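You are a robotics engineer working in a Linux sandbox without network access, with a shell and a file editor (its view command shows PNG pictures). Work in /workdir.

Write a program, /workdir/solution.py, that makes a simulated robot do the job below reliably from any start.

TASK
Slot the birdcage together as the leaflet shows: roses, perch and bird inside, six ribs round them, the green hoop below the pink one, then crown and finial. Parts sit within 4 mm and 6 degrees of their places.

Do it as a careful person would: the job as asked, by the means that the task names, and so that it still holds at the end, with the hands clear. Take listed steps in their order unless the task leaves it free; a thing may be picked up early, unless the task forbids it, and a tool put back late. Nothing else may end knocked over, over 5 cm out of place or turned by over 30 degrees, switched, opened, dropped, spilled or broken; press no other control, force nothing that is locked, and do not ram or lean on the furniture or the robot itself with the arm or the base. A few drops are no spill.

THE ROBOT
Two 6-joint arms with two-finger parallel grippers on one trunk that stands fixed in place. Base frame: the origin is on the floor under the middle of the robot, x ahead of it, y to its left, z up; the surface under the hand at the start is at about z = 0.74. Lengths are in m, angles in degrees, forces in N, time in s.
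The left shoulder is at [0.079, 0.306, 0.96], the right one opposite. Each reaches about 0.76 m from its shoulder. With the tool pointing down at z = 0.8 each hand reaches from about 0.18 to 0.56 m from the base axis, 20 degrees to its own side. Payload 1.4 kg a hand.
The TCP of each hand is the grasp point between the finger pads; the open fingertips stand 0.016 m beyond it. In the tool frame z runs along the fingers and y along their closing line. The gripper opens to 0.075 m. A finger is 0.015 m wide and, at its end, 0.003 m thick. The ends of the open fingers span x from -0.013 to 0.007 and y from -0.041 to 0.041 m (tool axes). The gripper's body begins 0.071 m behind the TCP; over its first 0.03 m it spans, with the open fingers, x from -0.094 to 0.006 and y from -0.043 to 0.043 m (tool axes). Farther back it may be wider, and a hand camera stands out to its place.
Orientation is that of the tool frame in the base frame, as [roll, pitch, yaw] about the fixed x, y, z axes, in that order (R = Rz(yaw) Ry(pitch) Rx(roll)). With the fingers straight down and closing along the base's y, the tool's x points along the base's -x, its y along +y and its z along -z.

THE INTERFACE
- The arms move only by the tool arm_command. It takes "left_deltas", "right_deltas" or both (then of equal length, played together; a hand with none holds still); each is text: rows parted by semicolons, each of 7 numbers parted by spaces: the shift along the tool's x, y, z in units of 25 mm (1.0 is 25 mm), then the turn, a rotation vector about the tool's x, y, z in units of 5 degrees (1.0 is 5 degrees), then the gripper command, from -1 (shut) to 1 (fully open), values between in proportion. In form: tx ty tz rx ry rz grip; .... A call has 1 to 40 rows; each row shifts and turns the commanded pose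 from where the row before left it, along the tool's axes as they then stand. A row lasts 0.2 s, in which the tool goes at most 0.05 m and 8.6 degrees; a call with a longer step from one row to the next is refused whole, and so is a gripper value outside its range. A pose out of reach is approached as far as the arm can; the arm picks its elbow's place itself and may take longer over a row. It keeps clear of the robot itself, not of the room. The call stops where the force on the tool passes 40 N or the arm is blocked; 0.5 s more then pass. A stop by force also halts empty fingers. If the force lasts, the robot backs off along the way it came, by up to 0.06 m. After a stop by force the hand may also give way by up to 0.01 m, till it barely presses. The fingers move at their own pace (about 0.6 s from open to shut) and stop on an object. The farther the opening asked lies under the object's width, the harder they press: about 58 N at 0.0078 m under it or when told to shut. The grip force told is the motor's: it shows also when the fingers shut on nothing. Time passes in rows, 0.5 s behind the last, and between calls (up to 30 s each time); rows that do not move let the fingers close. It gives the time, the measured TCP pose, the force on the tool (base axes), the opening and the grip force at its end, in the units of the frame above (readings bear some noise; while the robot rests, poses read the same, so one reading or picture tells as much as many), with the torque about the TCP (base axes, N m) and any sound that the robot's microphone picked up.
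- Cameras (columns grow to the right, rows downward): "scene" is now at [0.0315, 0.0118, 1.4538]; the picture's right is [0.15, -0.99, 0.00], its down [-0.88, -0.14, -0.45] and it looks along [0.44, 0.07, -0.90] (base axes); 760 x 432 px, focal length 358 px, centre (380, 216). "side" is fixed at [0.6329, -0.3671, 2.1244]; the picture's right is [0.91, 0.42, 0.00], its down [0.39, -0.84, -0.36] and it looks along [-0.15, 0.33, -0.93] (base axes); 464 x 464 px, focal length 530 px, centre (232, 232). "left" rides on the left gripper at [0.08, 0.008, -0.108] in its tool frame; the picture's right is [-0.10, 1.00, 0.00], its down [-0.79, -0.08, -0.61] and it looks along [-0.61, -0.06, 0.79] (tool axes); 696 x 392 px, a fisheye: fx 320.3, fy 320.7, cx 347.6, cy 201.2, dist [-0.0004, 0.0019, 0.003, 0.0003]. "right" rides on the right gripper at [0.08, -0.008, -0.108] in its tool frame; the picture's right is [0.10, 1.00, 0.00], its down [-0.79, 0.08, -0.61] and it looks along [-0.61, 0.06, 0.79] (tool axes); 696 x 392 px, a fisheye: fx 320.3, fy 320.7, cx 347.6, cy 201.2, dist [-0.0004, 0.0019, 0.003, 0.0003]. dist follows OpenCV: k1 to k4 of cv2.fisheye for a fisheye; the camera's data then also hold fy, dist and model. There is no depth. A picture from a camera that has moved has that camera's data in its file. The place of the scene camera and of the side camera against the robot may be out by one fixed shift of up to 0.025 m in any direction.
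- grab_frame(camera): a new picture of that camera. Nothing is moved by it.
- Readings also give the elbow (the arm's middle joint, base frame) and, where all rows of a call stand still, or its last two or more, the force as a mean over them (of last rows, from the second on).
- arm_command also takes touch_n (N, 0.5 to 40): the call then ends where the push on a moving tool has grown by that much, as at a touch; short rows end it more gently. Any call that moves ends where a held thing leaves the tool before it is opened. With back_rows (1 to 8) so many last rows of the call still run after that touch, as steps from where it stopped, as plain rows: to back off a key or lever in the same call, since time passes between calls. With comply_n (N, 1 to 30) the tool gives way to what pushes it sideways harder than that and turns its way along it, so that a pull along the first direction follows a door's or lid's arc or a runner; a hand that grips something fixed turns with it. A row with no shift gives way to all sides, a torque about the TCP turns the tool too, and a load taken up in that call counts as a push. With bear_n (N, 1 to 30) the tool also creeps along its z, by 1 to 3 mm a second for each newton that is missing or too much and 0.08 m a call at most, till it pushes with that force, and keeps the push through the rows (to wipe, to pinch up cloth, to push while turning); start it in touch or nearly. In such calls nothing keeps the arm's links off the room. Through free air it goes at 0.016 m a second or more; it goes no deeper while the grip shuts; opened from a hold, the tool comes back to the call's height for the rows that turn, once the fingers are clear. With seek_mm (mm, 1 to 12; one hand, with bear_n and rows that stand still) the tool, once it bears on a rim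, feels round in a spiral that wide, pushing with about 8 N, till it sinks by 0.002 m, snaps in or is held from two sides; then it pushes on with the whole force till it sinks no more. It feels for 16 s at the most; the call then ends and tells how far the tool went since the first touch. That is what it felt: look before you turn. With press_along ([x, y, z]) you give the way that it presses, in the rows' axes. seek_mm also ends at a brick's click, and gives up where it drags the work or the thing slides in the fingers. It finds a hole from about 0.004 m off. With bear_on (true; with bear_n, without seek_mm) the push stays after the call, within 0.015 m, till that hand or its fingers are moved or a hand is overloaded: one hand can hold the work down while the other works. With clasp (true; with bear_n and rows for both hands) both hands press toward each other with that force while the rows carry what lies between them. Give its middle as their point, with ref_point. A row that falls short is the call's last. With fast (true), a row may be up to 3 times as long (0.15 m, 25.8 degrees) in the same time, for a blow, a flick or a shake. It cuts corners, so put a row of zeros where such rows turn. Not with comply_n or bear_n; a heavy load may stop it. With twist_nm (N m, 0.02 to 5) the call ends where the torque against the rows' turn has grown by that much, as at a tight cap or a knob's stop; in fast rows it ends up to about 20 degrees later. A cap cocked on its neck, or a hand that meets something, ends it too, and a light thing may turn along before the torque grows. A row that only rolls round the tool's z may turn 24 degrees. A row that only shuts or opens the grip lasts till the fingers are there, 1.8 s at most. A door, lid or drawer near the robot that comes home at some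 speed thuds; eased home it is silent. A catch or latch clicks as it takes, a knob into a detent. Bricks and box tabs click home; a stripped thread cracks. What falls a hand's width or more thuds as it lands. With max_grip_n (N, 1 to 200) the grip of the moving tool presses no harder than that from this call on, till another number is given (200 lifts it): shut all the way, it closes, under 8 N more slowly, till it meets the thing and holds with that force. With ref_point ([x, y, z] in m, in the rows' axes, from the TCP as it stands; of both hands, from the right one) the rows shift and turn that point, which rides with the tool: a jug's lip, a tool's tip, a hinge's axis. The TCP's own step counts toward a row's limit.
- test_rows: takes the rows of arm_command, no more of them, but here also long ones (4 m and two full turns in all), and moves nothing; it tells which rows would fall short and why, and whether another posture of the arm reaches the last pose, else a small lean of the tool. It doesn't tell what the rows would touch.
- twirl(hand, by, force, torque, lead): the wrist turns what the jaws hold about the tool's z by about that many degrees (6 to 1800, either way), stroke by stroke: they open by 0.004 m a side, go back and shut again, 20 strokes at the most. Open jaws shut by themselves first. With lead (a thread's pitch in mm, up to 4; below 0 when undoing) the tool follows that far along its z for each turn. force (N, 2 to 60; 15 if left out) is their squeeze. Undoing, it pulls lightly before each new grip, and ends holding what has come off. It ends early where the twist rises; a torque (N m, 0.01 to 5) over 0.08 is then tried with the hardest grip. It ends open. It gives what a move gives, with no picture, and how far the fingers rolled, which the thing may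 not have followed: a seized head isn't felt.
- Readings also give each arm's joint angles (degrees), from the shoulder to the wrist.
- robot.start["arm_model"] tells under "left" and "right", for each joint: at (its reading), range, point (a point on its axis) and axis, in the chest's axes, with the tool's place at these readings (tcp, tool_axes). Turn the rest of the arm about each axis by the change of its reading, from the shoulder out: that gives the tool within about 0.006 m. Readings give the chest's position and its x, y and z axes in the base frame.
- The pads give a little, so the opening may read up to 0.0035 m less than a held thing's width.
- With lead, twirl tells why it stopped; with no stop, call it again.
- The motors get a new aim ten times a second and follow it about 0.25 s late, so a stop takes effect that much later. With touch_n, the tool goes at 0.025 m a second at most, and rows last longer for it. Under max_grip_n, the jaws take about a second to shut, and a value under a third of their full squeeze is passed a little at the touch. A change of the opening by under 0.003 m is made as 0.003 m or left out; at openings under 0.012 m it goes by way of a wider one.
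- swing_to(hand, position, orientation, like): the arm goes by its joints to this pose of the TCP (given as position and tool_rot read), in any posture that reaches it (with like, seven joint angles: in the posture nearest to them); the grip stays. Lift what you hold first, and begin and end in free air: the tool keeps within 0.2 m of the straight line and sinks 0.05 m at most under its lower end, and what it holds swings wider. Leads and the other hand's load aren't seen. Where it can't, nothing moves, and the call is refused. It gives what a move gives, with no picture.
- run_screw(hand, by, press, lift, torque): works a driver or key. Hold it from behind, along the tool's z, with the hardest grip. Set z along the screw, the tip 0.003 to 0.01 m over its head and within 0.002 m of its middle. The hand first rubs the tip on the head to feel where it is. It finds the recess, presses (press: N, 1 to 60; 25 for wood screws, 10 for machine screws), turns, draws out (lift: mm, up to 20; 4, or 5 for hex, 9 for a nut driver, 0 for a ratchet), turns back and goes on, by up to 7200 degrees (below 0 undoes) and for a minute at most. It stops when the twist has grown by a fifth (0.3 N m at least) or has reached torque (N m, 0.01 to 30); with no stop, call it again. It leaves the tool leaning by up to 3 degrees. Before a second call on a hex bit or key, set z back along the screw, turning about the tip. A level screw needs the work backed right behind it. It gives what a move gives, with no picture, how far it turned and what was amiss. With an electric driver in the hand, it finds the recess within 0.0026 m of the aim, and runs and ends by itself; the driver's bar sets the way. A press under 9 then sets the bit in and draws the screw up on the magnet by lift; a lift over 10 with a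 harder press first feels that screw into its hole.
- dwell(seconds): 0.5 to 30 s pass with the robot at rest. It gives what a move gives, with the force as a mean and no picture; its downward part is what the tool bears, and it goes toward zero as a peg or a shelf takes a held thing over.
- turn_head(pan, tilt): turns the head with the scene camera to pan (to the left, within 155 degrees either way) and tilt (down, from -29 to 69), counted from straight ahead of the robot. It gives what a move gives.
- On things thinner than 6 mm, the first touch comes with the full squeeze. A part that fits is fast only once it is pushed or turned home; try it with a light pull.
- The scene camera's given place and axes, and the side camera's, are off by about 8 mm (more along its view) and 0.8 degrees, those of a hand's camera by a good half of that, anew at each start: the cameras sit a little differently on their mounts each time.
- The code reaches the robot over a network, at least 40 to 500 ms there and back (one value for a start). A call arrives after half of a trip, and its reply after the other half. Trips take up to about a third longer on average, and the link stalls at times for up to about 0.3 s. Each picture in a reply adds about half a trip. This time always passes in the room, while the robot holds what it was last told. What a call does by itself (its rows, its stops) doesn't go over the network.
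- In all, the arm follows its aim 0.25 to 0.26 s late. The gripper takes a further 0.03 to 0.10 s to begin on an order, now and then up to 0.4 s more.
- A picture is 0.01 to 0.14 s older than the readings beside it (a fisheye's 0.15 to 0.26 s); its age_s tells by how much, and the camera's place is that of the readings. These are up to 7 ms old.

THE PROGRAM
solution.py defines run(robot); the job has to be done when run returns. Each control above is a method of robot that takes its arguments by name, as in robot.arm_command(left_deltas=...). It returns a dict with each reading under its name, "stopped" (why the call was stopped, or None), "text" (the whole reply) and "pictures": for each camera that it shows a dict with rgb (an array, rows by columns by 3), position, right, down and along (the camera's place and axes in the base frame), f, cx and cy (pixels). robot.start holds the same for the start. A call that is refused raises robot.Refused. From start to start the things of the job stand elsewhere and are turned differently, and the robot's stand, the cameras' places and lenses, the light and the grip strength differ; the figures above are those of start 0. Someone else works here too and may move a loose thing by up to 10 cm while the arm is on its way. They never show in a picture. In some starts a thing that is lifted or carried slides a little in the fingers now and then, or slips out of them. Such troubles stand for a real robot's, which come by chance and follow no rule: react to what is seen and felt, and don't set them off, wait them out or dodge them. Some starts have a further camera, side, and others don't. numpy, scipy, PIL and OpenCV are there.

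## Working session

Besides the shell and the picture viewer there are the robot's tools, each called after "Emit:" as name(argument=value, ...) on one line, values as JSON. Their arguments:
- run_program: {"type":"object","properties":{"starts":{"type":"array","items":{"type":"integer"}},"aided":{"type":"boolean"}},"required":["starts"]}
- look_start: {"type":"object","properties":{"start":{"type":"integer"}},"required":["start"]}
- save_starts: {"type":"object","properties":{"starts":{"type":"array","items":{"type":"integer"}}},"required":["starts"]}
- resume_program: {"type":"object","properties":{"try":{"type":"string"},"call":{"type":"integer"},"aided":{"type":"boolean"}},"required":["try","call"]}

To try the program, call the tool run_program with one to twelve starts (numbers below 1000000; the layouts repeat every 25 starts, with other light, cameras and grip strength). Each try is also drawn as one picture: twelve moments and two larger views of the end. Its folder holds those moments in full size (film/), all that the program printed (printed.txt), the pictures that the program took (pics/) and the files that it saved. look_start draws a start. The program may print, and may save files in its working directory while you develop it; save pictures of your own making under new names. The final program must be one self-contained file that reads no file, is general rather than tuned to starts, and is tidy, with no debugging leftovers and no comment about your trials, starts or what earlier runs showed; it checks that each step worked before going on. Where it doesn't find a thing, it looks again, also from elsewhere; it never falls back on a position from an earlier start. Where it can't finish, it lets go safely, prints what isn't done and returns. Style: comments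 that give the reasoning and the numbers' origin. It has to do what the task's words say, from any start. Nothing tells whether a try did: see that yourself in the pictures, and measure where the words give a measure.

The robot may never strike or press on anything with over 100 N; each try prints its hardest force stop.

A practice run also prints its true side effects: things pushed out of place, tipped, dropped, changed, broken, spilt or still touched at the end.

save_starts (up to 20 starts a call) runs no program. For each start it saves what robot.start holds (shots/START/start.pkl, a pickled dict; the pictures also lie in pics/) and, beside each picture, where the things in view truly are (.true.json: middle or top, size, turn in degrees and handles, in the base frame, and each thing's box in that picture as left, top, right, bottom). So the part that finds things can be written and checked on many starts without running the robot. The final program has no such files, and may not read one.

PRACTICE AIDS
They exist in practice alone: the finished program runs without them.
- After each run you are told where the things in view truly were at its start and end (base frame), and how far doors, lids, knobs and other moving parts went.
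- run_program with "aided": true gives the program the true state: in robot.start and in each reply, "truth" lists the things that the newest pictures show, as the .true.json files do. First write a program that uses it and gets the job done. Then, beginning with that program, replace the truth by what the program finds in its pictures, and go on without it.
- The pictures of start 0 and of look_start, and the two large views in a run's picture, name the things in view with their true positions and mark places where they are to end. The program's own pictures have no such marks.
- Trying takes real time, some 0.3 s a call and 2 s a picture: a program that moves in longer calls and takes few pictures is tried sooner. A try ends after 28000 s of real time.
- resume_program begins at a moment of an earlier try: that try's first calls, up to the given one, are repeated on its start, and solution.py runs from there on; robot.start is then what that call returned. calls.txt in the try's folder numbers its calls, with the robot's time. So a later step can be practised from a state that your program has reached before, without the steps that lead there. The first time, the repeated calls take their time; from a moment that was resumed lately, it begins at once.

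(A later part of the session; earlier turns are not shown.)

```bash
cd /workdir && ls -la . src tools runs && wc -l src/*.py *.py
```

```text
.:
total 72
drwxr-xr-x 10 agent agent 4096 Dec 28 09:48 .
drwxr-xr-x 22 root  root  4096 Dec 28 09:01 ..
drwxr-xr-x  2 agent agent 4096 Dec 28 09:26 __pycache__
-rw-r--r--  1 agent agent 2015 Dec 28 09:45 dev.py
-rw-r--r--  1 agent agent 3921 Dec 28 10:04 exp.py
drwxr-xr-x  2 agent agent 4096 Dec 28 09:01 pics
-rw-r--r--  1 agent agent 1279 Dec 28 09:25 plan2.py
drwxr-xr-x 17 agent agent 4096 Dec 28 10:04 runs
drwxr-xr-x 27 agent agent 4096 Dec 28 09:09 shots
-rw-r--r--  1 agent agent  336 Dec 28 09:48 solution.py
drwxr-xr-x  2 agent agent 4096 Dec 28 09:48 src
drwxr-xr-x  3 agent agent 4096 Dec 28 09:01 start0
drwxr-xr-x  2 agent agent 4096 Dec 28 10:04 tools
drwxr-xr-x  2 agent agent 4096 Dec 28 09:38 v
-rw-r--r--  1 agent agent 3250 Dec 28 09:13 xl.py
-rw-r--r--  1 agent agent 1927 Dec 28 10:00 xp.py

runs:
total 68
drwxr-xr-x 17 agent agent 4096 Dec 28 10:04 .
drwxr-xr-x 10 agent agent 4096 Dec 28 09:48 ..
drwxr-xr-x  3 agent agent 4096 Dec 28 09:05 002_start1
drwxr-xr-x  4 agent agent 4096 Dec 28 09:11 004_start1
drwxr-xr-x  4 agent agent 4096 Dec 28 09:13 005_start9
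drwxr-xr-x  4 agent agent 4096 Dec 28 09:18 006_start9
drwxr-xr-x  4 agent agent 4096 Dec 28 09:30 007_start29
drwxr-xr-x  4 agent agent 4096 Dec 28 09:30 007_start4
drwxr-xr-x  4 agent agent 4096 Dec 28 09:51 008_start29
drwxr-xr-x  4 agent agent 4096 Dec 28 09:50 008_start4
drwxr-xr-x  4 agent agent 4096 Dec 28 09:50 008_start54
drwxr-xr-x  4 agent agent 4096 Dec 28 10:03 009_start29
drwxr-xr-x  4 agent agent 4096 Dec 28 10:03 009_start4
drwxr-xr-x  4 agent agent 4096 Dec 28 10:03 009_start54
drwxr-xr-x  4 agent agent 4096 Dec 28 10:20 010_start29
drwxr-xr-x  4 agent agent 4096 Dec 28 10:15 010_start4
drwxr-xr-x  4 agent agent 4096 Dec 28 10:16 010_start54

src:
total 80
drwxr-xr-x  2 agent agent  4096 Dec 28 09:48 .
drwxr-xr-x 10 agent agent  4096 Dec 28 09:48 ..
-rw-r--r--  1 agent agent  2751 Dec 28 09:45 a_geom.py
-rw-r--r--  1 agent agent  3266 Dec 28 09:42 b_view.py
-rw-r--r--  1 agent agent  3192 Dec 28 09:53 c_board.py
-rw-r--r--  1 agent agent  6689 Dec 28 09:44 d_arm.py
-rw-r--r--  1 agent agent  9280 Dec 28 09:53 e_shapes.py
-rw-r--r--  1 agent agent 14272 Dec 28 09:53 f_fit.py
-rw-r--r--  1 agent agent  6844 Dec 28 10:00 g_room.py
-rw-r--r--  1 agent agent  6423 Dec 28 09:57 h_rig.py
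-rw-r--r--  1 agent agent  4701 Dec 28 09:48 i_grasps.py

tools:
total 156
drwxr-xr-x  2 agent agent 4096 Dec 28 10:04 .
drwxr-xr-x 10 agent agent 4096 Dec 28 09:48 ..
-rw-r--r--  1 agent agent 1022 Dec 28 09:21 cam.py
-rw-r--r--  1 agent agent  504 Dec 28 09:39 col.py
-rw-r--r--  1 agent agent  861 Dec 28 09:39 col2.py
-rw-r--r--  1 agent agent  893 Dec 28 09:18 crop.py
-rw-r--r--  1 agent agent 2822 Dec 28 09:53 env.py
-rw-r--r--  1 agent agent 4709 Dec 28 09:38 fing.py
-rw-r--r--  1 agent agent  568 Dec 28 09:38 fing2.py
-rw-r--r--  1 agent agent 3875 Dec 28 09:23 g0.py
-rw-r--r--  1 agent agent 1080 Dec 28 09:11 kin0.py
-rw-r--r--  1 agent agent 1532 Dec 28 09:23 meas.py
-rw-r--r--  1 agent agent  672 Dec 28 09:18 mont.py
-rw-r--r--  1 agent agent 9607 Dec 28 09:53 old_board.py
-rw-r--r--  1 agent agent  589 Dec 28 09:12 t1.py
-rw-r--r--  1 agent agent 1627 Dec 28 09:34 t10.py
-rw-r--r--  1 agent agent 1027 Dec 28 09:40 t11.py
-rw-r--r--  1 agent agent 1316 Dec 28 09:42 t12.py
-rw-r--r--  1 agent agent  627 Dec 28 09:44 t13.py
-rw-r--r--  1 agent agent  597 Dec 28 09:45 t14.py
-rw-r--r--  1 agent agent  642 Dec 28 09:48 t15.py
-rw-r--r--  1 agent agent  402 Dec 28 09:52 t16.py
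-rw-r--r--  1 agent agent 1779 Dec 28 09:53 t17.py
-rw-r--r--  1 agent agent 1605 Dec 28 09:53 t18.py
-rw-r--r--  1 agent agent  769 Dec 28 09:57 t19.py
-rw-r--r--  1 agent agent  711 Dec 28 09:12 t2.py
-rw-r--r--  1 agent agent  527 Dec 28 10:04 t20.py
-rw-r--r--  1 agent agent  429 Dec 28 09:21 t3.py
-rw-r--r--  1 agent agent  657 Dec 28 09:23 t4.py
-rw-r--r--  1 agent agent  358 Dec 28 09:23 t5.py
-rw-r--r--  1 agent agent  429 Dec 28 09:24 t6.py
-rw-r--r--  1 agent agent  669 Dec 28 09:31 t7.py
-rw-r--r--  1 agent agent 1151 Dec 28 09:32 t8.py
-rw-r--r--  1 agent agent  231 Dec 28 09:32 t9.py
-rw-r--r--  1 agent agent  875 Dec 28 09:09 truth.py
-rw-r--r--  1 agent agent  231 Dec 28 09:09 up.py
   98 src/a_geom.py
   69 src/b_view.py
   67 src/c_board.py
  123 src/d_arm.py
  173 src/e_shapes.py
  243 src/f_fit.py
  127 src/g_room.py
  121 src/h_rig.py
   94 src/i_grasps.py
   30 dev.py
   46 exp.py
   17 plan2.py
    7 solution.py
   62 xl.py
   25 xp.py
 1302 total
```

```bash
cd /workdir && cat src/a_geom.py src/b_view.py src/c_board.py
```

```text
import collections
import copy
import functools
import itertools

import cv2
import numpy as np
from scipy.linalg import block_diag
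from scipy.spatial import ConvexHull, cKDTree
from scipy.spatial.distance import cdist
from scipy.spatial.transform import Rotation

# ----------------------------------------------------------------------------------------------
# Poses. Lengths are in mm and angles in degrees throughout; a pose is a 4 x 4 matrix.
# ----------------------------------------------------------------------------------------------

X, Y, Z = np.eye(3)


def unit(v):
    v = np.asarray(v, float)
    return v / (np.linalg.norm(v, axis=-1, keepdims=True) + 1e-12)


def turn(vector):
    """Rotation matrix of a rotation vector in degrees."""
    return cv2.Rodrigues(np.radians(np.asarray(vector, float)))[0]


def turn_of(R):
    return np.degrees(Rotation.from_matrix(R).as_rotvec())


def pose(R=None, p=(0, 0, 0)):
    T = np.eye(4)
    if R is not None:
        T[:3, :3] = R
    T[:3, 3] = p
    return T


def inverse(T):
    return pose(T[:3, :3].T, -T[:3, :3].T @ T[:3, 3])


def carry(T, points):
    return np.asarray(points, float) @ T[:3, :3].T + T[:3, 3]


def shifted(T, by):
    return pose(T[:3, :3], T[:3, 3] + by)


def nudged(T, step, about=None):
    """T turned by step[3:] about a point (its own origin by default) and shifted by step[:3]."""
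    about = T[:3, 3] if about is None else about
    R = turn(step[3:])
    return pose(R @ T[:3, :3], R @ (T[:3, 3] - about) + about + step[:3])


def step_between(A, B):
    """The step that nudges A into B."""
    return np.r_[B[:3, 3] - A[:3, 3], turn_of(B[:3, :3] @ A[:3, :3].T)]


def spread_of(mm, degrees, R=np.eye(3)):
    """The covariance of a step, from its spreads along and about the axes of R."""
    both = np.kron(np.eye(2), R)
    return both @ np.diag(np.r_[np.broadcast_to(mm, 3), np.broadcast_to(degrees, 3)] ** 2.0) @ both.T


def spread_at(covariance, offset):
    """The same uncertainty, told for steps about a point that lies offset away."""
    lever = np.eye(6)
    lever[:3, 3:] = np.radians(np.cross(np.eye(3), offset)).T
    return lever @ covariance @ lever.T


def spread_turned(covariance, R):
    both = np.kron(np.eye(2), R)
    return both @ covariance @ both.T


def angle_between(a, b):
    return np.degrees(np.arccos(np.clip(np.sum(unit(a) * unit(b), -1), -1, 1)))


def swing(a, b):
    """The smallest rotation that takes direction a to direction b."""
    axis = np.cross(a, b)
    if np.linalg.norm(axis) < 1e-9:
        axis = np.cross(a, [0.3, 0.5, 0.8])
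    return turn(unit(axis) * angle_between(a, b))


def heading(degrees):
    a = np.radians(degrees)
    return np.stack([np.cos(a), np.sin(a), np.zeros_like(a)], -1)


# ----------------------------------------------------------------------------------------------
# Pictures
# ----------------------------------------------------------------------------------------------

class View:
    """A picture with its lens, and the camera's pose T in whatever frame is being worked in."""

    def __init__(self, picture):
        self.rgb = np.asarray(picture["rgb"], np.float32)
        self.height, self.width = self.rgb.shape[:2]
        self.f = np.array([picture["f"], picture.get("fy", picture["f"])], float)
        self.centre = np.array([picture["cx"], picture["cy"]], float)
        self.dist = picture.get("dist")
        u, _, vt = np.linalg.svd(np.c_[picture["right"], picture["down"], picture["along"]])
        self.told = pose(u @ vt, np.asarray(picture["position"], float) * 1000)
        self.T = self.told.copy()
        self.screens = []                 # the hand's own fingers, as (solid, pose)
        self.balanced = None              # rgb scaled so that the cage's floor would be (1, 1, 1)

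    def _bend(self, angle):
        k, a2 = self.dist, angle * angle
        return 1 + a2 * (k[0] + a2 * (k[1] + a2 * (k[2] + a2 * k[3])))

    def pixels(self, points, T=None):
        T = self.T if T is None else T
        c = (np.asarray(points, float) - T[:3, 3]) @ T[:3, :3]
        if self.dist is None:
            scale = 1 / np.maximum(c[..., 2], 1e-3)
        else:
            r = np.hypot(c[..., 0], c[..., 1]) + 1e-9
            angle = np.arctan2(r, c[..., 2])
            scale = angle * self._bend(angle) / r
        return c[..., :2] * scale[..., None] * self.f + self.centre

    def own_rays(self, pixels):
        """Unit rays in the camera's axes."""
        m = (np.asarray(pixels, float) - self.centre) / self.f
        if self.dist is None:
            return unit(np.concatenate([m, np.ones_like(m[..., :1])], -1))
        r = angle = np.linalg.norm(m, axis=-1, keepdims=True) + 1e-9
        for _ in range(4):
            angle = r / self._bend(angle)
        return np.concatenate([m / r * np.sin(angle), np.cos(angle)], -1)

    def rays(self, pixels):
        return self.own_rays(pixels) @ self.T[:3, :3].T

    def on_level(self, pixels, z):
        """Where the rays of these pixels meet the level plane at height z."""
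        d = self.rays(pixels)
        return self.T[:3, 3] + d * (z - self.T[2, 3]) / np.minimum(d[..., 2:], -1e-3)

    def shows(self, pixels, margin=3):
        inside = ((pixels >= margin) & (pixels <= [self.width - 1 - margin, self.height - 1 - margin])).all(-1)
        if self.dist is not None:
            # The fisheye's image circle ends about 350 px from the centre.
            inside &= np.linalg.norm(pixels - self.centre, axis=-1) < 335
        return inside


def sample(image, pixels):
    """Bilinear look-up at an array of pixels of any shape."""
    flat = np.clip(pixels.reshape(-1, 2), -10, 2000).astype(np.float32)
    width = 512
    padded = np.resize(flat, (-(-max(len(flat), 1) // width), width, 2)) if len(flat) else np.zeros((1, 1, 2), "f")
    out = cv2.remap(image, padded, None, cv2.INTER_LINEAR, borderMode=cv2.BORDER_REPLICATE)
    return out.reshape((-1,) + image.shape[2:])[:len(flat)].reshape(pixels.shape[:-1] + image.shape[2:])


# ----------------------------------------------------------------------------------------------
# The craft board. Its frame is the one that all work is done in: origin on the mat under the middle
# of the cage floor, x away from the robot, z up. The sizes were measured against the mat's grid.
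# ----------------------------------------------------------------------------------------------

MAT = (-214.8, 145.4, -449.6, 449.6)      # x from, x to, y from, y to
MAT_THICKNESS, TABLE_HEIGHT = 6, 740
GRID, CELL = (-195, 125, -430, 430), 20   # the outermost grid lines, and their pitch
FLOOR_RADIUS, FLOOR_TOP = 82, 25.2
ROSE_RADIUS, SLOT_RADIUS = 29, 58         # from the floor's middle to the roses' holes and the ribs' slots
RACK, RACK_TOP = (-35, 5.5, 125, 395.5), 20
STRIP, STRIP_TOP = (-178.2, -151.6, -139.8, 200.3), 12


def in_box(p, box, grow=0.0):
    return ((p[..., 0] > box[0] - grow) & (p[..., 0] < box[1] + grow)
            & (p[..., 1] > box[2] - grow) & (p[..., 1] < box[3] + grow))


def mat_mask(view):
    """The mat is the only teal thing: green well over red, blue between the two."""
    r, g, b = cv2.split(cv2.GaussianBlur(view.rgb, (0, 0), 1.2) + 4)
    return (g > 1.14 * r) & (g > 0.99 * b) & (b > 0.93 * r) & (g > 20)


def white_of(view):
    """The colour that the cage's floor has in this light, from the mat's, or None with too little mat in view."""
    mat = mat_mask(view)
    return np.median(view.rgb[mat], 0) * np.float32([2.95, 1.95, 2.17]) if mat.sum() > 5000 else None


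def sees_mat(eye, rays):
    """Which rays end on bare mat, given the fixtures that stand on it."""
    slope = rays[:, :2] / np.maximum(-rays[:, 2:], 1e-3)
    bare = in_box(eye[:2] + slope * (eye[2] + MAT_THICKNESS / 2), MAT, 1.0)
    for share in (0, 0.5, 1):
        bare &= np.hypot(*(eye[:2] + slope * (eye[2] - share * FLOOR_TOP)).T) > FLOOR_RADIUS
        bare &= ~in_box(eye[:2] + slope * (eye[2] - share * RACK_TOP), RACK)
        bare &= ~in_box(eye[:2] + slope * (eye[2] - share * STRIP_TOP), STRIP)
    return bare


def find_board(views):
    """The board's rough pose in the base frame: the one that best explains which pixels are teal."""
    looks = []
    for view in views:
        v, u = np.mgrid[4:view.height:9, 4:view.width:9].reshape(2, -1)
        rays = view.own_rays(np.c_[u, v]) @ view.told[:3, :3].T
        use = (rays[:, 2] < -0.3) & (view.rgb[v, u].max(1) > 45)
        looks.append((view.told[:3, 3], rays[use], mat_mask(view)[v, u][use]))

    def placed(x, y, yaw):
        return pose(turn(Z * yaw), [x, y, TABLE_HEIGHT + MAT_THICKNESS])

    def cost(place):
        back, total = inverse(placed(*place)), 0
        for eye, rays, teal in looks:
            bare = sees_mat(carry(back, eye), rays @ back[:3, :3].T)
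            total += np.sum(teal & ~bare) + 0.3 * np.sum(bare & ~teal)      # arms and parts hide some mat
        return total

    best = min(itertools.product(range(350, 651, 60), range(-240, 241, 60), (-15, 0, 15)), key=cost)
    for step in (30, 30, 15, 15, 8, 4):
        best = min((best + np.array(d) * [step, step, step / 6] for d in itertools.product((0, -1, 1), repeat=3)), key=cost)
    return placed(*best)
```

```bash
cd /workdir && cat src/d_arm.py src/e_shapes.py
```

```text
# ----------------------------------------------------------------------------------------------
# The arms. Link lengths are those of robot.start["arm_model"]; poses here are in the base frame.
# Joints: azimuth, shoulder, elbow, wrist pitch, wrist yaw, roll.
# ----------------------------------------------------------------------------------------------

HANDS = ("left", "right")
OTHER = {"left": "right", "right": "left"}
SHOULDER = {"left": np.array([60.0, 300, 960]), "right": np.array([60.0, -300, 960])}
SHOULDER_OUT, UPPER_ARM, WRIST_LINK = 20, 264, 74
FOREARM, FOREARM_BEND = np.hypot(245, 60), np.arctan2(60, 245)
WRIST_TO_TCP = np.array([44, 0, 166.3])
JOINT_LOW = np.array([-140, -88, 14, -88, -88, -118.0])   # an elbow under 14 degrees is past stretched
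JOINT_HIGH = np.array([140, 118, 175, 88, 88, 118.0])


def about(axis, radians):
    """Rotation matrices about one coordinate axis, for an array of angles."""
    c, s = np.cos(radians), np.sin(radians)
    i, j = (axis + 1) % 3, (axis + 2) % 3
    R = np.zeros(np.shape(radians) + (3, 3))
    R[..., axis, axis], R[..., i, i], R[..., j, j], R[..., j, i], R[..., i, j] = 1, c, c, s, -s
    return R


def joints_for(hand, T):
    """Joint angles for an array of tool poses, and how many degrees each stays clear of the limits."""
    R, wrist = T[..., :3, :3], T[..., :3, 3] - T[..., :3, :3] @ WRIST_TO_TCP - SHOULDER[hand]
    azimuth = np.arctan2(wrist[..., 1], wrist[..., 0])
    R = about(2, -azimuth) @ R
    yaw, pitch = np.arcsin(np.clip(R[..., 1, 2], -1, 1)), np.arctan2(-R[..., 2, 2], R[..., 0, 2])
    out = np.hypot(wrist[..., 0], wrist[..., 1]) - SHOULDER_OUT - WRIST_LINK * np.cos(pitch)
    up = wrist[..., 2] + WRIST_LINK * np.sin(pitch)
    span = np.hypot(out, up)
    inner = np.arccos(np.clip((UPPER_ARM ** 2 + FOREARM ** 2 - span ** 2) / (2 * UPPER_ARM * FOREARM), -1, 1))
    shoulder = np.arctan2(out, up) - np.arctan2(FOREARM * np.sin(inner), UPPER_ARM - FOREARM * np.cos(inner))
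    elbow = np.pi - inner + FOREARM_BEND
    rest = about(1, -np.pi / 2) @ about(2, -yaw) @ about(1, -pitch) @ R
    q = np.degrees(np.stack([azimuth, shoulder, elbow, pitch - shoulder - elbow + np.pi / 2, yaw,
                             np.arctan2(rest[..., 1, 0], rest[..., 0, 0])], -1))
    room = np.minimum(q - JOINT_LOW, JOINT_HIGH - q)
    room[..., 2] -= 15 * (q[..., 2] < 60)                 # near full stretch a few mm cost many degrees
    return q, room.min(-1)


def chain(hand, joints):
    """For an array of postures: a point on each joint's axis, the axes, and the tool's pose."""
    q = np.moveaxis(np.radians(joints), -1, 0)
    slope, pitch = q[1] + q[2] - np.pi / 2 - FOREARM_BEND, q[1] + q[2] + q[3] - np.pi / 2
    plane = about(2, q[0])
    falls = np.stack([0 * slope, 0 * slope, q[1] - np.pi / 2, slope, pitch, pitch], -1)
    links = about(1, falls)[..., 0] * np.array([0, SHOULDER_OUT, UPPER_ARM, FOREARM, WRIST_LINK, 0])[:, None]
    points = SHOULDER[hand] + np.cumsum(links, -2) @ np.swapaxes(plane, -1, -2)
    wrist = plane @ about(1, pitch)
    T = np.zeros(np.shape(pitch) + (4, 4))
    T[..., :3, :3] = wrist @ about(2, q[4]) @ about(1, np.pi / 2) @ about(2, q[5])
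    T[..., :3, 3], T[..., 3, 3] = points[..., 5, :] + T[..., :3, :3] @ WRIST_TO_TCP, 1
    axes = np.stack([plane[..., 2], plane[..., 1], plane[..., 1], plane[..., 1], wrist[..., 2], T[..., :3, 2]], -2)
    return points, axes, T


def tool_turn(towards, tilt, roll=0.0):
    """The tool leaning from straight down towards a heading, its camera behind and below when roll is 0."""
    return turn(Z * towards) @ turn(-Y * tilt) @ turn(Y * 180) @ turn(Z * roll)


class ArmError:
    """Learns, from located pictures, how far the true tool pose lies from the one that the motors tell.

    A Gaussian process in the base frame: joint offsets, sag under gravity and a shift of the whole board explain
    most of it; a part that is smooth in the posture and a part that fades with travel take the rest."""

    def __init__(self, hand):
        self.hand, self.sights, self.travel, self.last_joints, self.solved = hand, [], 0.0, None, None

    def moved_to(self, read):
        joints = joints_for(self.hand, read)[0]
        if self.last_joints is not None:
            self.travel += np.abs(joints - self.last_joints).max()
        self.last_joints = joints

    def _terms(self, read):
        joints = joints_for(self.hand, read)[0]
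        points, axes, T = chain(self.hand, joints)
        J = np.c_[np.radians(np.cross(axes, T[:3, 3] - points)), axes].T
        masses = np.array([points[2], points[3], carry(T, [-44, 0, -100])])
        carried = np.array([[0, 0, 0], [1.5, 1, 1], [0, 1, 1], [0, 0, 1], [0, 0, 1], [0, 0, 0.3]])
        load = (np.einsum("jmk,jk->jm", np.cross(masses - points[:, None], -Z), axes) * carried).sum(1)
        whole = np.eye(6)
        whole[:3, 3:] = np.radians(np.cross(np.eye(3), T[:3, 3] - SHOULDER[self.hand])).T
        linear = np.c_[2.0 * J, J * load / [1, 1000, 500, 150, 150, 40], whole * [10, 10, 4, 0.7, 0.7, 1],
                       np.kron(np.eye(2), T[:3, :3]) * [0.7, 0.7, 0.7, 0.3, 0.3, 0.3]]
        travel = self.travel + (0 if self.last_joints is None else np.abs(joints - self.last_joints).max())
        return joints, travel, linear, np.c_[J * [0.5, 0.5, 0.7, 1, 1, 1], np.diag([2.5, 2.5, 2.5, 0.2, 0.2, 0.2])]

    @staticmethod
    def _kernel(a, b):
        apart = np.sum(((a[0][:, None] - b[0]) / 35) ** 2, -1)
        near = 0.2 ** 2 * np.exp(-0.5 * apart) + 0.15 ** 2 * np.exp(-np.abs(a[1][:, None] - b[1]) / 60)
        return (np.concatenate(a[2]) @ np.concatenate(b[2]).T
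                + np.kron(near, np.ones((6, 6))) * (np.concatenate(a[3]) @ np.concatenate(b[3]).T))

    def learn(self, read, true, covariance):
        self.sights = self.sights[-39:] + [(*self._terms(read), step_between(read, true), covariance)]
        known = [np.array(column) for column in zip(*self.sights)]
        gain = np.linalg.inv(self._kernel(known, known) + block_diag(*known[5]))
        self.solved = known, gain, gain @ known[4].ravel()

    def true_pose(self, read):
        """The likeliest true pose for a reading, and its covariance."""
        here = [np.array([term]) for term in self._terms(read)]
        if self.solved is None:
            return read, self._kernel(here, here)
        known, gain, weights = self.solved
        link = self._kernel(here, known)
        return nudged(read, link @ weights), self._kernel(here, here) - link @ gain @ link.T

    def reading_for(self, true):
        read = true
        for _ in range(3):
            read = nudged(read, step_between(self.true_pose(read)[0], true))
        return read
# ----------------------------------------------------------------------------------------------
# Shapes. Everything is a union of convex pieces, which serves for outlines, for what hides what, and
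# for clearance. Sizes come from close pictures taken against the mat's grid. A part's origin is the
# point where it sits when it is in its place, z up.
# ----------------------------------------------------------------------------------------------

# Colours after white balance, as log(red/green), log(blue/green), their spreads, and a range of log brightness.
COLOURS = {
    "white": (0.00, 0.03, 0.10, 0.10, -1.2, 0.6),
    "dark": (0.00, 0.00, 0.15, 0.15, -3.0, -1.0),
    "hole": (0.00, 0.00, 0.15, 0.15, -3.0, -0.6),
    "mat": (-0.36, -0.11, 0.10, 0.08, -1.9, -0.3),
    "gold": (0.22, -0.70, 0.16, 0.25, -1.6, 0.4),
    "wood": (0.15, -0.22, 0.14, 0.16, -1.6, 0.4),
    "orange": (0.35, -0.60, 0.20, 0.30, -1.5, 0.3),
    "blue": (-0.45, 0.30, 0.22, 0.14, -1.6, 0.3),
    "rose": (0.48, 0.25, 0.22, 0.14, -2.2, 0.3),
    "stem": (-0.10, -0.35, 0.18, 0.20, -2.8, -0.9),
    "pink": (0.33, 0.07, 0.13, 0.07, -1.1, 0.4),
    "green": (-0.22, -0.24, 0.10, 0.10, -1.0, 0.4),
}
COLOUR_NAMES = list(COLOURS)
COLOUR_TABLE = np.array(list(COLOURS.values()), np.float32)


class Solid:
    """pieces: (corner points, colour). rough(points) tells by how many mm the real outline may stray."""

    def __init__(self, pieces, rough=None):
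        hulls = [ConvexHull(corners) for corners, _ in pieces]
        self.corners = [h.points[h.vertices] for h in hulls]
        self.planes = [np.unique(h.equations.round(5), axis=0) for h in hulls]
        self.colours = np.array([COLOUR_NAMES.index(colour) for _, colour in pieces])
        self.middles = np.array([(c.min(0) + c.max(0)) / 2 for c in self.corners])
        self.radii = np.array([np.linalg.norm(c - m, axis=1).max() for c, m in zip(self.corners, self.middles)])
        self.all_corners = np.vstack(self.corners)
        self.middle = (self.all_corners.min(0) + self.all_corners.max(0)) / 2
        self.radius = np.linalg.norm(self.all_corners - self.middle, axis=1).max()
        self.rough = rough or (lambda points: np.zeros(len(points)))
        self._triangles = np.vstack([h.points[h.simplices] for h in hulls])
        self._skins = {}

    def skin(self, spacing=2.5):
        """Points on the surface, about one to a cube of that size."""
        if spacing not in self._skins:
            sides = self._triangles[:, 1:] - self._triangles[:, :1]
            area = np.linalg.norm(np.cross(sides[:, 0], sides[:, 1]), axis=1) / 2
            dice = np.random.default_rng(0)
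            which = dice.choice(len(area), int(6 * area.sum() / spacing ** 2), p=area / area.sum())
            points = np.einsum("nk,nkj->nj", dice.dirichlet((1, 1, 1), len(which)), self._triangles[which])
            self._skins[spacing] = points[np.unique(np.round(points / spacing), axis=0, return_index=True)[1]]
        return self._skins[spacing]

    def cast(self, T, eye, rays):
        """How far each ray goes till it meets the solid at pose T, and the colour that it meets (-1: none)."""
        eye, rays = (eye - T[:3, 3]) @ T[:3, :3], rays @ T[:3, :3]
        distance, colour = np.full(len(rays), np.inf), np.full(len(rays), -1)
        offsets = self.middles - eye
        along = rays @ offsets.T
        near = (np.sum(offsets ** 2, 1) - along ** 2 < self.radii ** 2) & (along > -self.radii)
        for k in np.nonzero(near.any(0))[0]:
            those, planes = np.nonzero(near[:, k])[0], self.planes[k]
            slope = rays[those] @ planes[:, :3].T
            at = -(planes[:, :3] @ eye + planes[:, 3]) / np.where(slope == 0, 1e-12, slope)
            enters, leaves = np.where(slope < 0, at, 0).max(1), np.where(slope >= 0, at, np.inf).min(1)
            hit = (enters < leaves) & (enters < distance[those])
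            distance[those[hit]], colour[those[hit]] = enters[hit], self.colours[k]
        return distance, colour


def lathe(profile, sides=20):
    """Corners of a body of revolution; profile is (z, radius) pairs. The polygon has the circle's mean radius."""
    ring = heading(np.arange(sides) * 360 / sides) * (1 + (np.pi / sides) ** 2 / 3)
    return np.vstack([ring * r + Z * z for z, r in profile])


def block(x, y, z):
    return np.array(list(itertools.product(x, y, z)), float)


def egg(centre, radii, pitch=0.0):
    ball = lathe([(np.sin(a), np.cos(a)) for a in np.radians(np.arange(-80, 81, 20))], 16) * 1.01
    return ball * radii @ turn(-Y * pitch).T + centre


def peg(radius, length, colour="wood"):
    return lathe([(-length, 0.5 * radius), (0.25 * radius - length, 0.85 * radius),
                  (0.6 * radius - length, radius), (0.5, radius)], 12), colour


def make_rose():
    return Solid([peg(2.25, 8, "stem"), (lathe([(0, 4.5), (2, 6), (6, 6.3)]), "stem"),
                  (lathe([(5.5, 6.5), (9, 10), (16, 13), (21, 11.5), (24, 7)]), "rose")],
                 rough=lambda p: np.interp(p[:, 2], [6, 12], [0, 1.5]))


def make_perch():
    return Solid([peg(3.5, 10), (lathe([(0, 9), (3.5, 9), (6.5, 6)]), "gold"),
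                  (lathe([(6, 6), (18, 6.8), (37, 5.8)]), "gold"), (lathe([(37, 5.8), (42, 8), (51, 8)]), "gold")])


def make_bird():
    tail = np.vstack([block([-13], [-4.5, 4.5], [11, 13.5]), block([-26], [-6, 6], [17, 19.5])])
    beak = lathe([(0, 2.2), (6.5, 0.3)], 8) @ turn(Y * 90).T + [19.5, 0, 26]
    return Solid([peg(2.5, 8), (lathe([(0, 6), (5, 5)]), "gold"), (egg([1, 0, 14], [17, 10, 11], 20), "blue"),
                  (egg([13.5, 0, 26.7], [7.2, 7.2, 7.2]), "blue"), (beak, "orange"), (tail, "blue"),
                  (egg([-2, 8.8, 15], [13, 2.2, 6], 10), "blue"), (egg([-2, -8.8, 15], [13, 2.2, 6], 10), "blue")])


def make_finial():
    return Solid([peg(2.5, 8), (lathe([(0, 6.5), (2, 6.5), (5, 3.5)]), "white"),
                  (lathe([(5, 3.5), (8, 6), (12, 7.7), (15, 8), (19, 7.4), (24, 5.2), (28, 2.5)]), "white"),
                  (lathe([(28, 2.5), (29.5, 3.6), (32, 0.6)], 12), "white")])


def make_crown():
    return Solid([(lathe([(0, 27.5), (11, 27.5), (15, 25), (18.5, 18), (20.5, 9), (21, 3)], 36), "gold")])


# A rib, as rungs from its outer to its inner edge: (distance from the cage's axis, height over the floor).
RIB_RUNGS = np.array([
    [66, -18, 50, -18], [66, 0, 50, 0], [72, 0, 44.2, 0], [72, 2.5, 44.2, 2.5], [72, 7, 52.7, 7], [72, 25, 54.7, 25],
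    [72, 35, 55, 35], [66, 35, 55, 35], [66, 42, 55.2, 42], [66, 70, 52.7, 70], [66, 87, 51.3, 87],
    [60, 87, 51.3, 87], [60, 105, 50.7, 105], [57.7, 119, 48.7, 117], [51.5, 131, 43.7, 127],
    [42, 142, 33.7, 137], [30.7, 149.5, 21.7, 143], [30.7, 155, 11, 144.5], [20.2, 155, 11, 155],
    [20.2, 161, 11, 161], [17.7, 164.7, 11, 165]])
RIB_THICKNESS = 4


def make_rib():
    """The origin is the middle of the tab at the shoulder; x points out of the cage."""
    pieces = []
    for low, high in zip(RIB_RUNGS, RIB_RUNGS[1:]):
        if (low[1::2] != high[1::2]).any():
            quad = np.r_[low, high].reshape(4, 2)
            pieces.append(([(r - SLOT_RADIUS, side * RIB_THICKNESS / 2, z) for r, z in quad for side in (-1, 1)], "white"))
    return Solid(pieces)


def make_hoop(inner, colour):
    """A flat ring 6 mm thick with a scalloped rim and two tabs along x."""
    pieces = [([heading(a + b) * r + Z * z for b in (-5, 5) for r in (inner + 0.15, inner + 10.5) for z in (0, 6)], colour)
              for a in range(0, 360, 10)]
    pieces += [(block([side * (inner + 8), side * (inner + 35.5)], [-8.5, 8.5], [0, 6]), colour) for side in (-1, 1)]
    return Solid(pieces, rough=lambda p: 1.0 * (np.abs(np.hypot(p[:, 0], p[:, 1]) - inner - 10.5) < 2))


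GREEN_INNER, PINK_INNER = 66.5, 60.5
SOLIDS = {"rose": make_rose(), "perch": make_perch(), "bird": make_bird(), "rib": make_rib(),
          "green hoop": make_hoop(GREEN_INNER, "green"), "pink hoop": make_hoop(PINK_INNER, "pink"),
          "crown": make_crown(), "finial": make_finial()}

HOOP_RESTS = {"green hoop": -187, "pink hoop": -366}      # y of the two pairs of rails that the hoops lie on
FIXTURES = Solid([(lathe([(0, FLOOR_RADIUS), (FLOOR_TOP, FLOOR_RADIUS)], 48), "white"),
                  (block(RACK[:2], RACK[2:], [0, RACK_TOP]), "wood"), (block(STRIP[:2], STRIP[2:], [0, STRIP_TOP]), "wood")]
                 + [(block([-60, 80], [y + side * 30, y + side * 38], [0, 8]), "wood")
                    for y in HOOP_RESTS.values() for side in (-1, 1)])

# A finger in the tool's frame, from its tip back: z, x of its back edge, thickness. Its front edge is at x = 6.
FINGER = np.array([[16, -5.4, 2.4], [8, -12.6, 3.85], [0, -19.2, 5.3], [-10, -26, 7], [-20, -37, 10.9],
                   [-33, -54, 16.3], [-48, -95, 22.6], [-66, -95, 28]])
FINGER_FRONT, WIDEST = 6, 75


@functools.lru_cache(64)
def gripper_solid(opening):
    pieces = [(block([-90, 5], [-48, 48], [-88, -62]), "dark"),
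              (lathe([(-200, 29), (-88, 29)], 10) - X * 44, "dark")]
    for side in (-1, 1):
        for rows in (FINGER[:4], FINGER[3:6], FINGER[5:]):
            pieces.append(([(x, side * (opening / 2 + y), z) for z, back, thick in rows
                            for x in (FINGER_FRONT, back) for y in (0, thick)], "dark"))
    return Solid(pieces)
```

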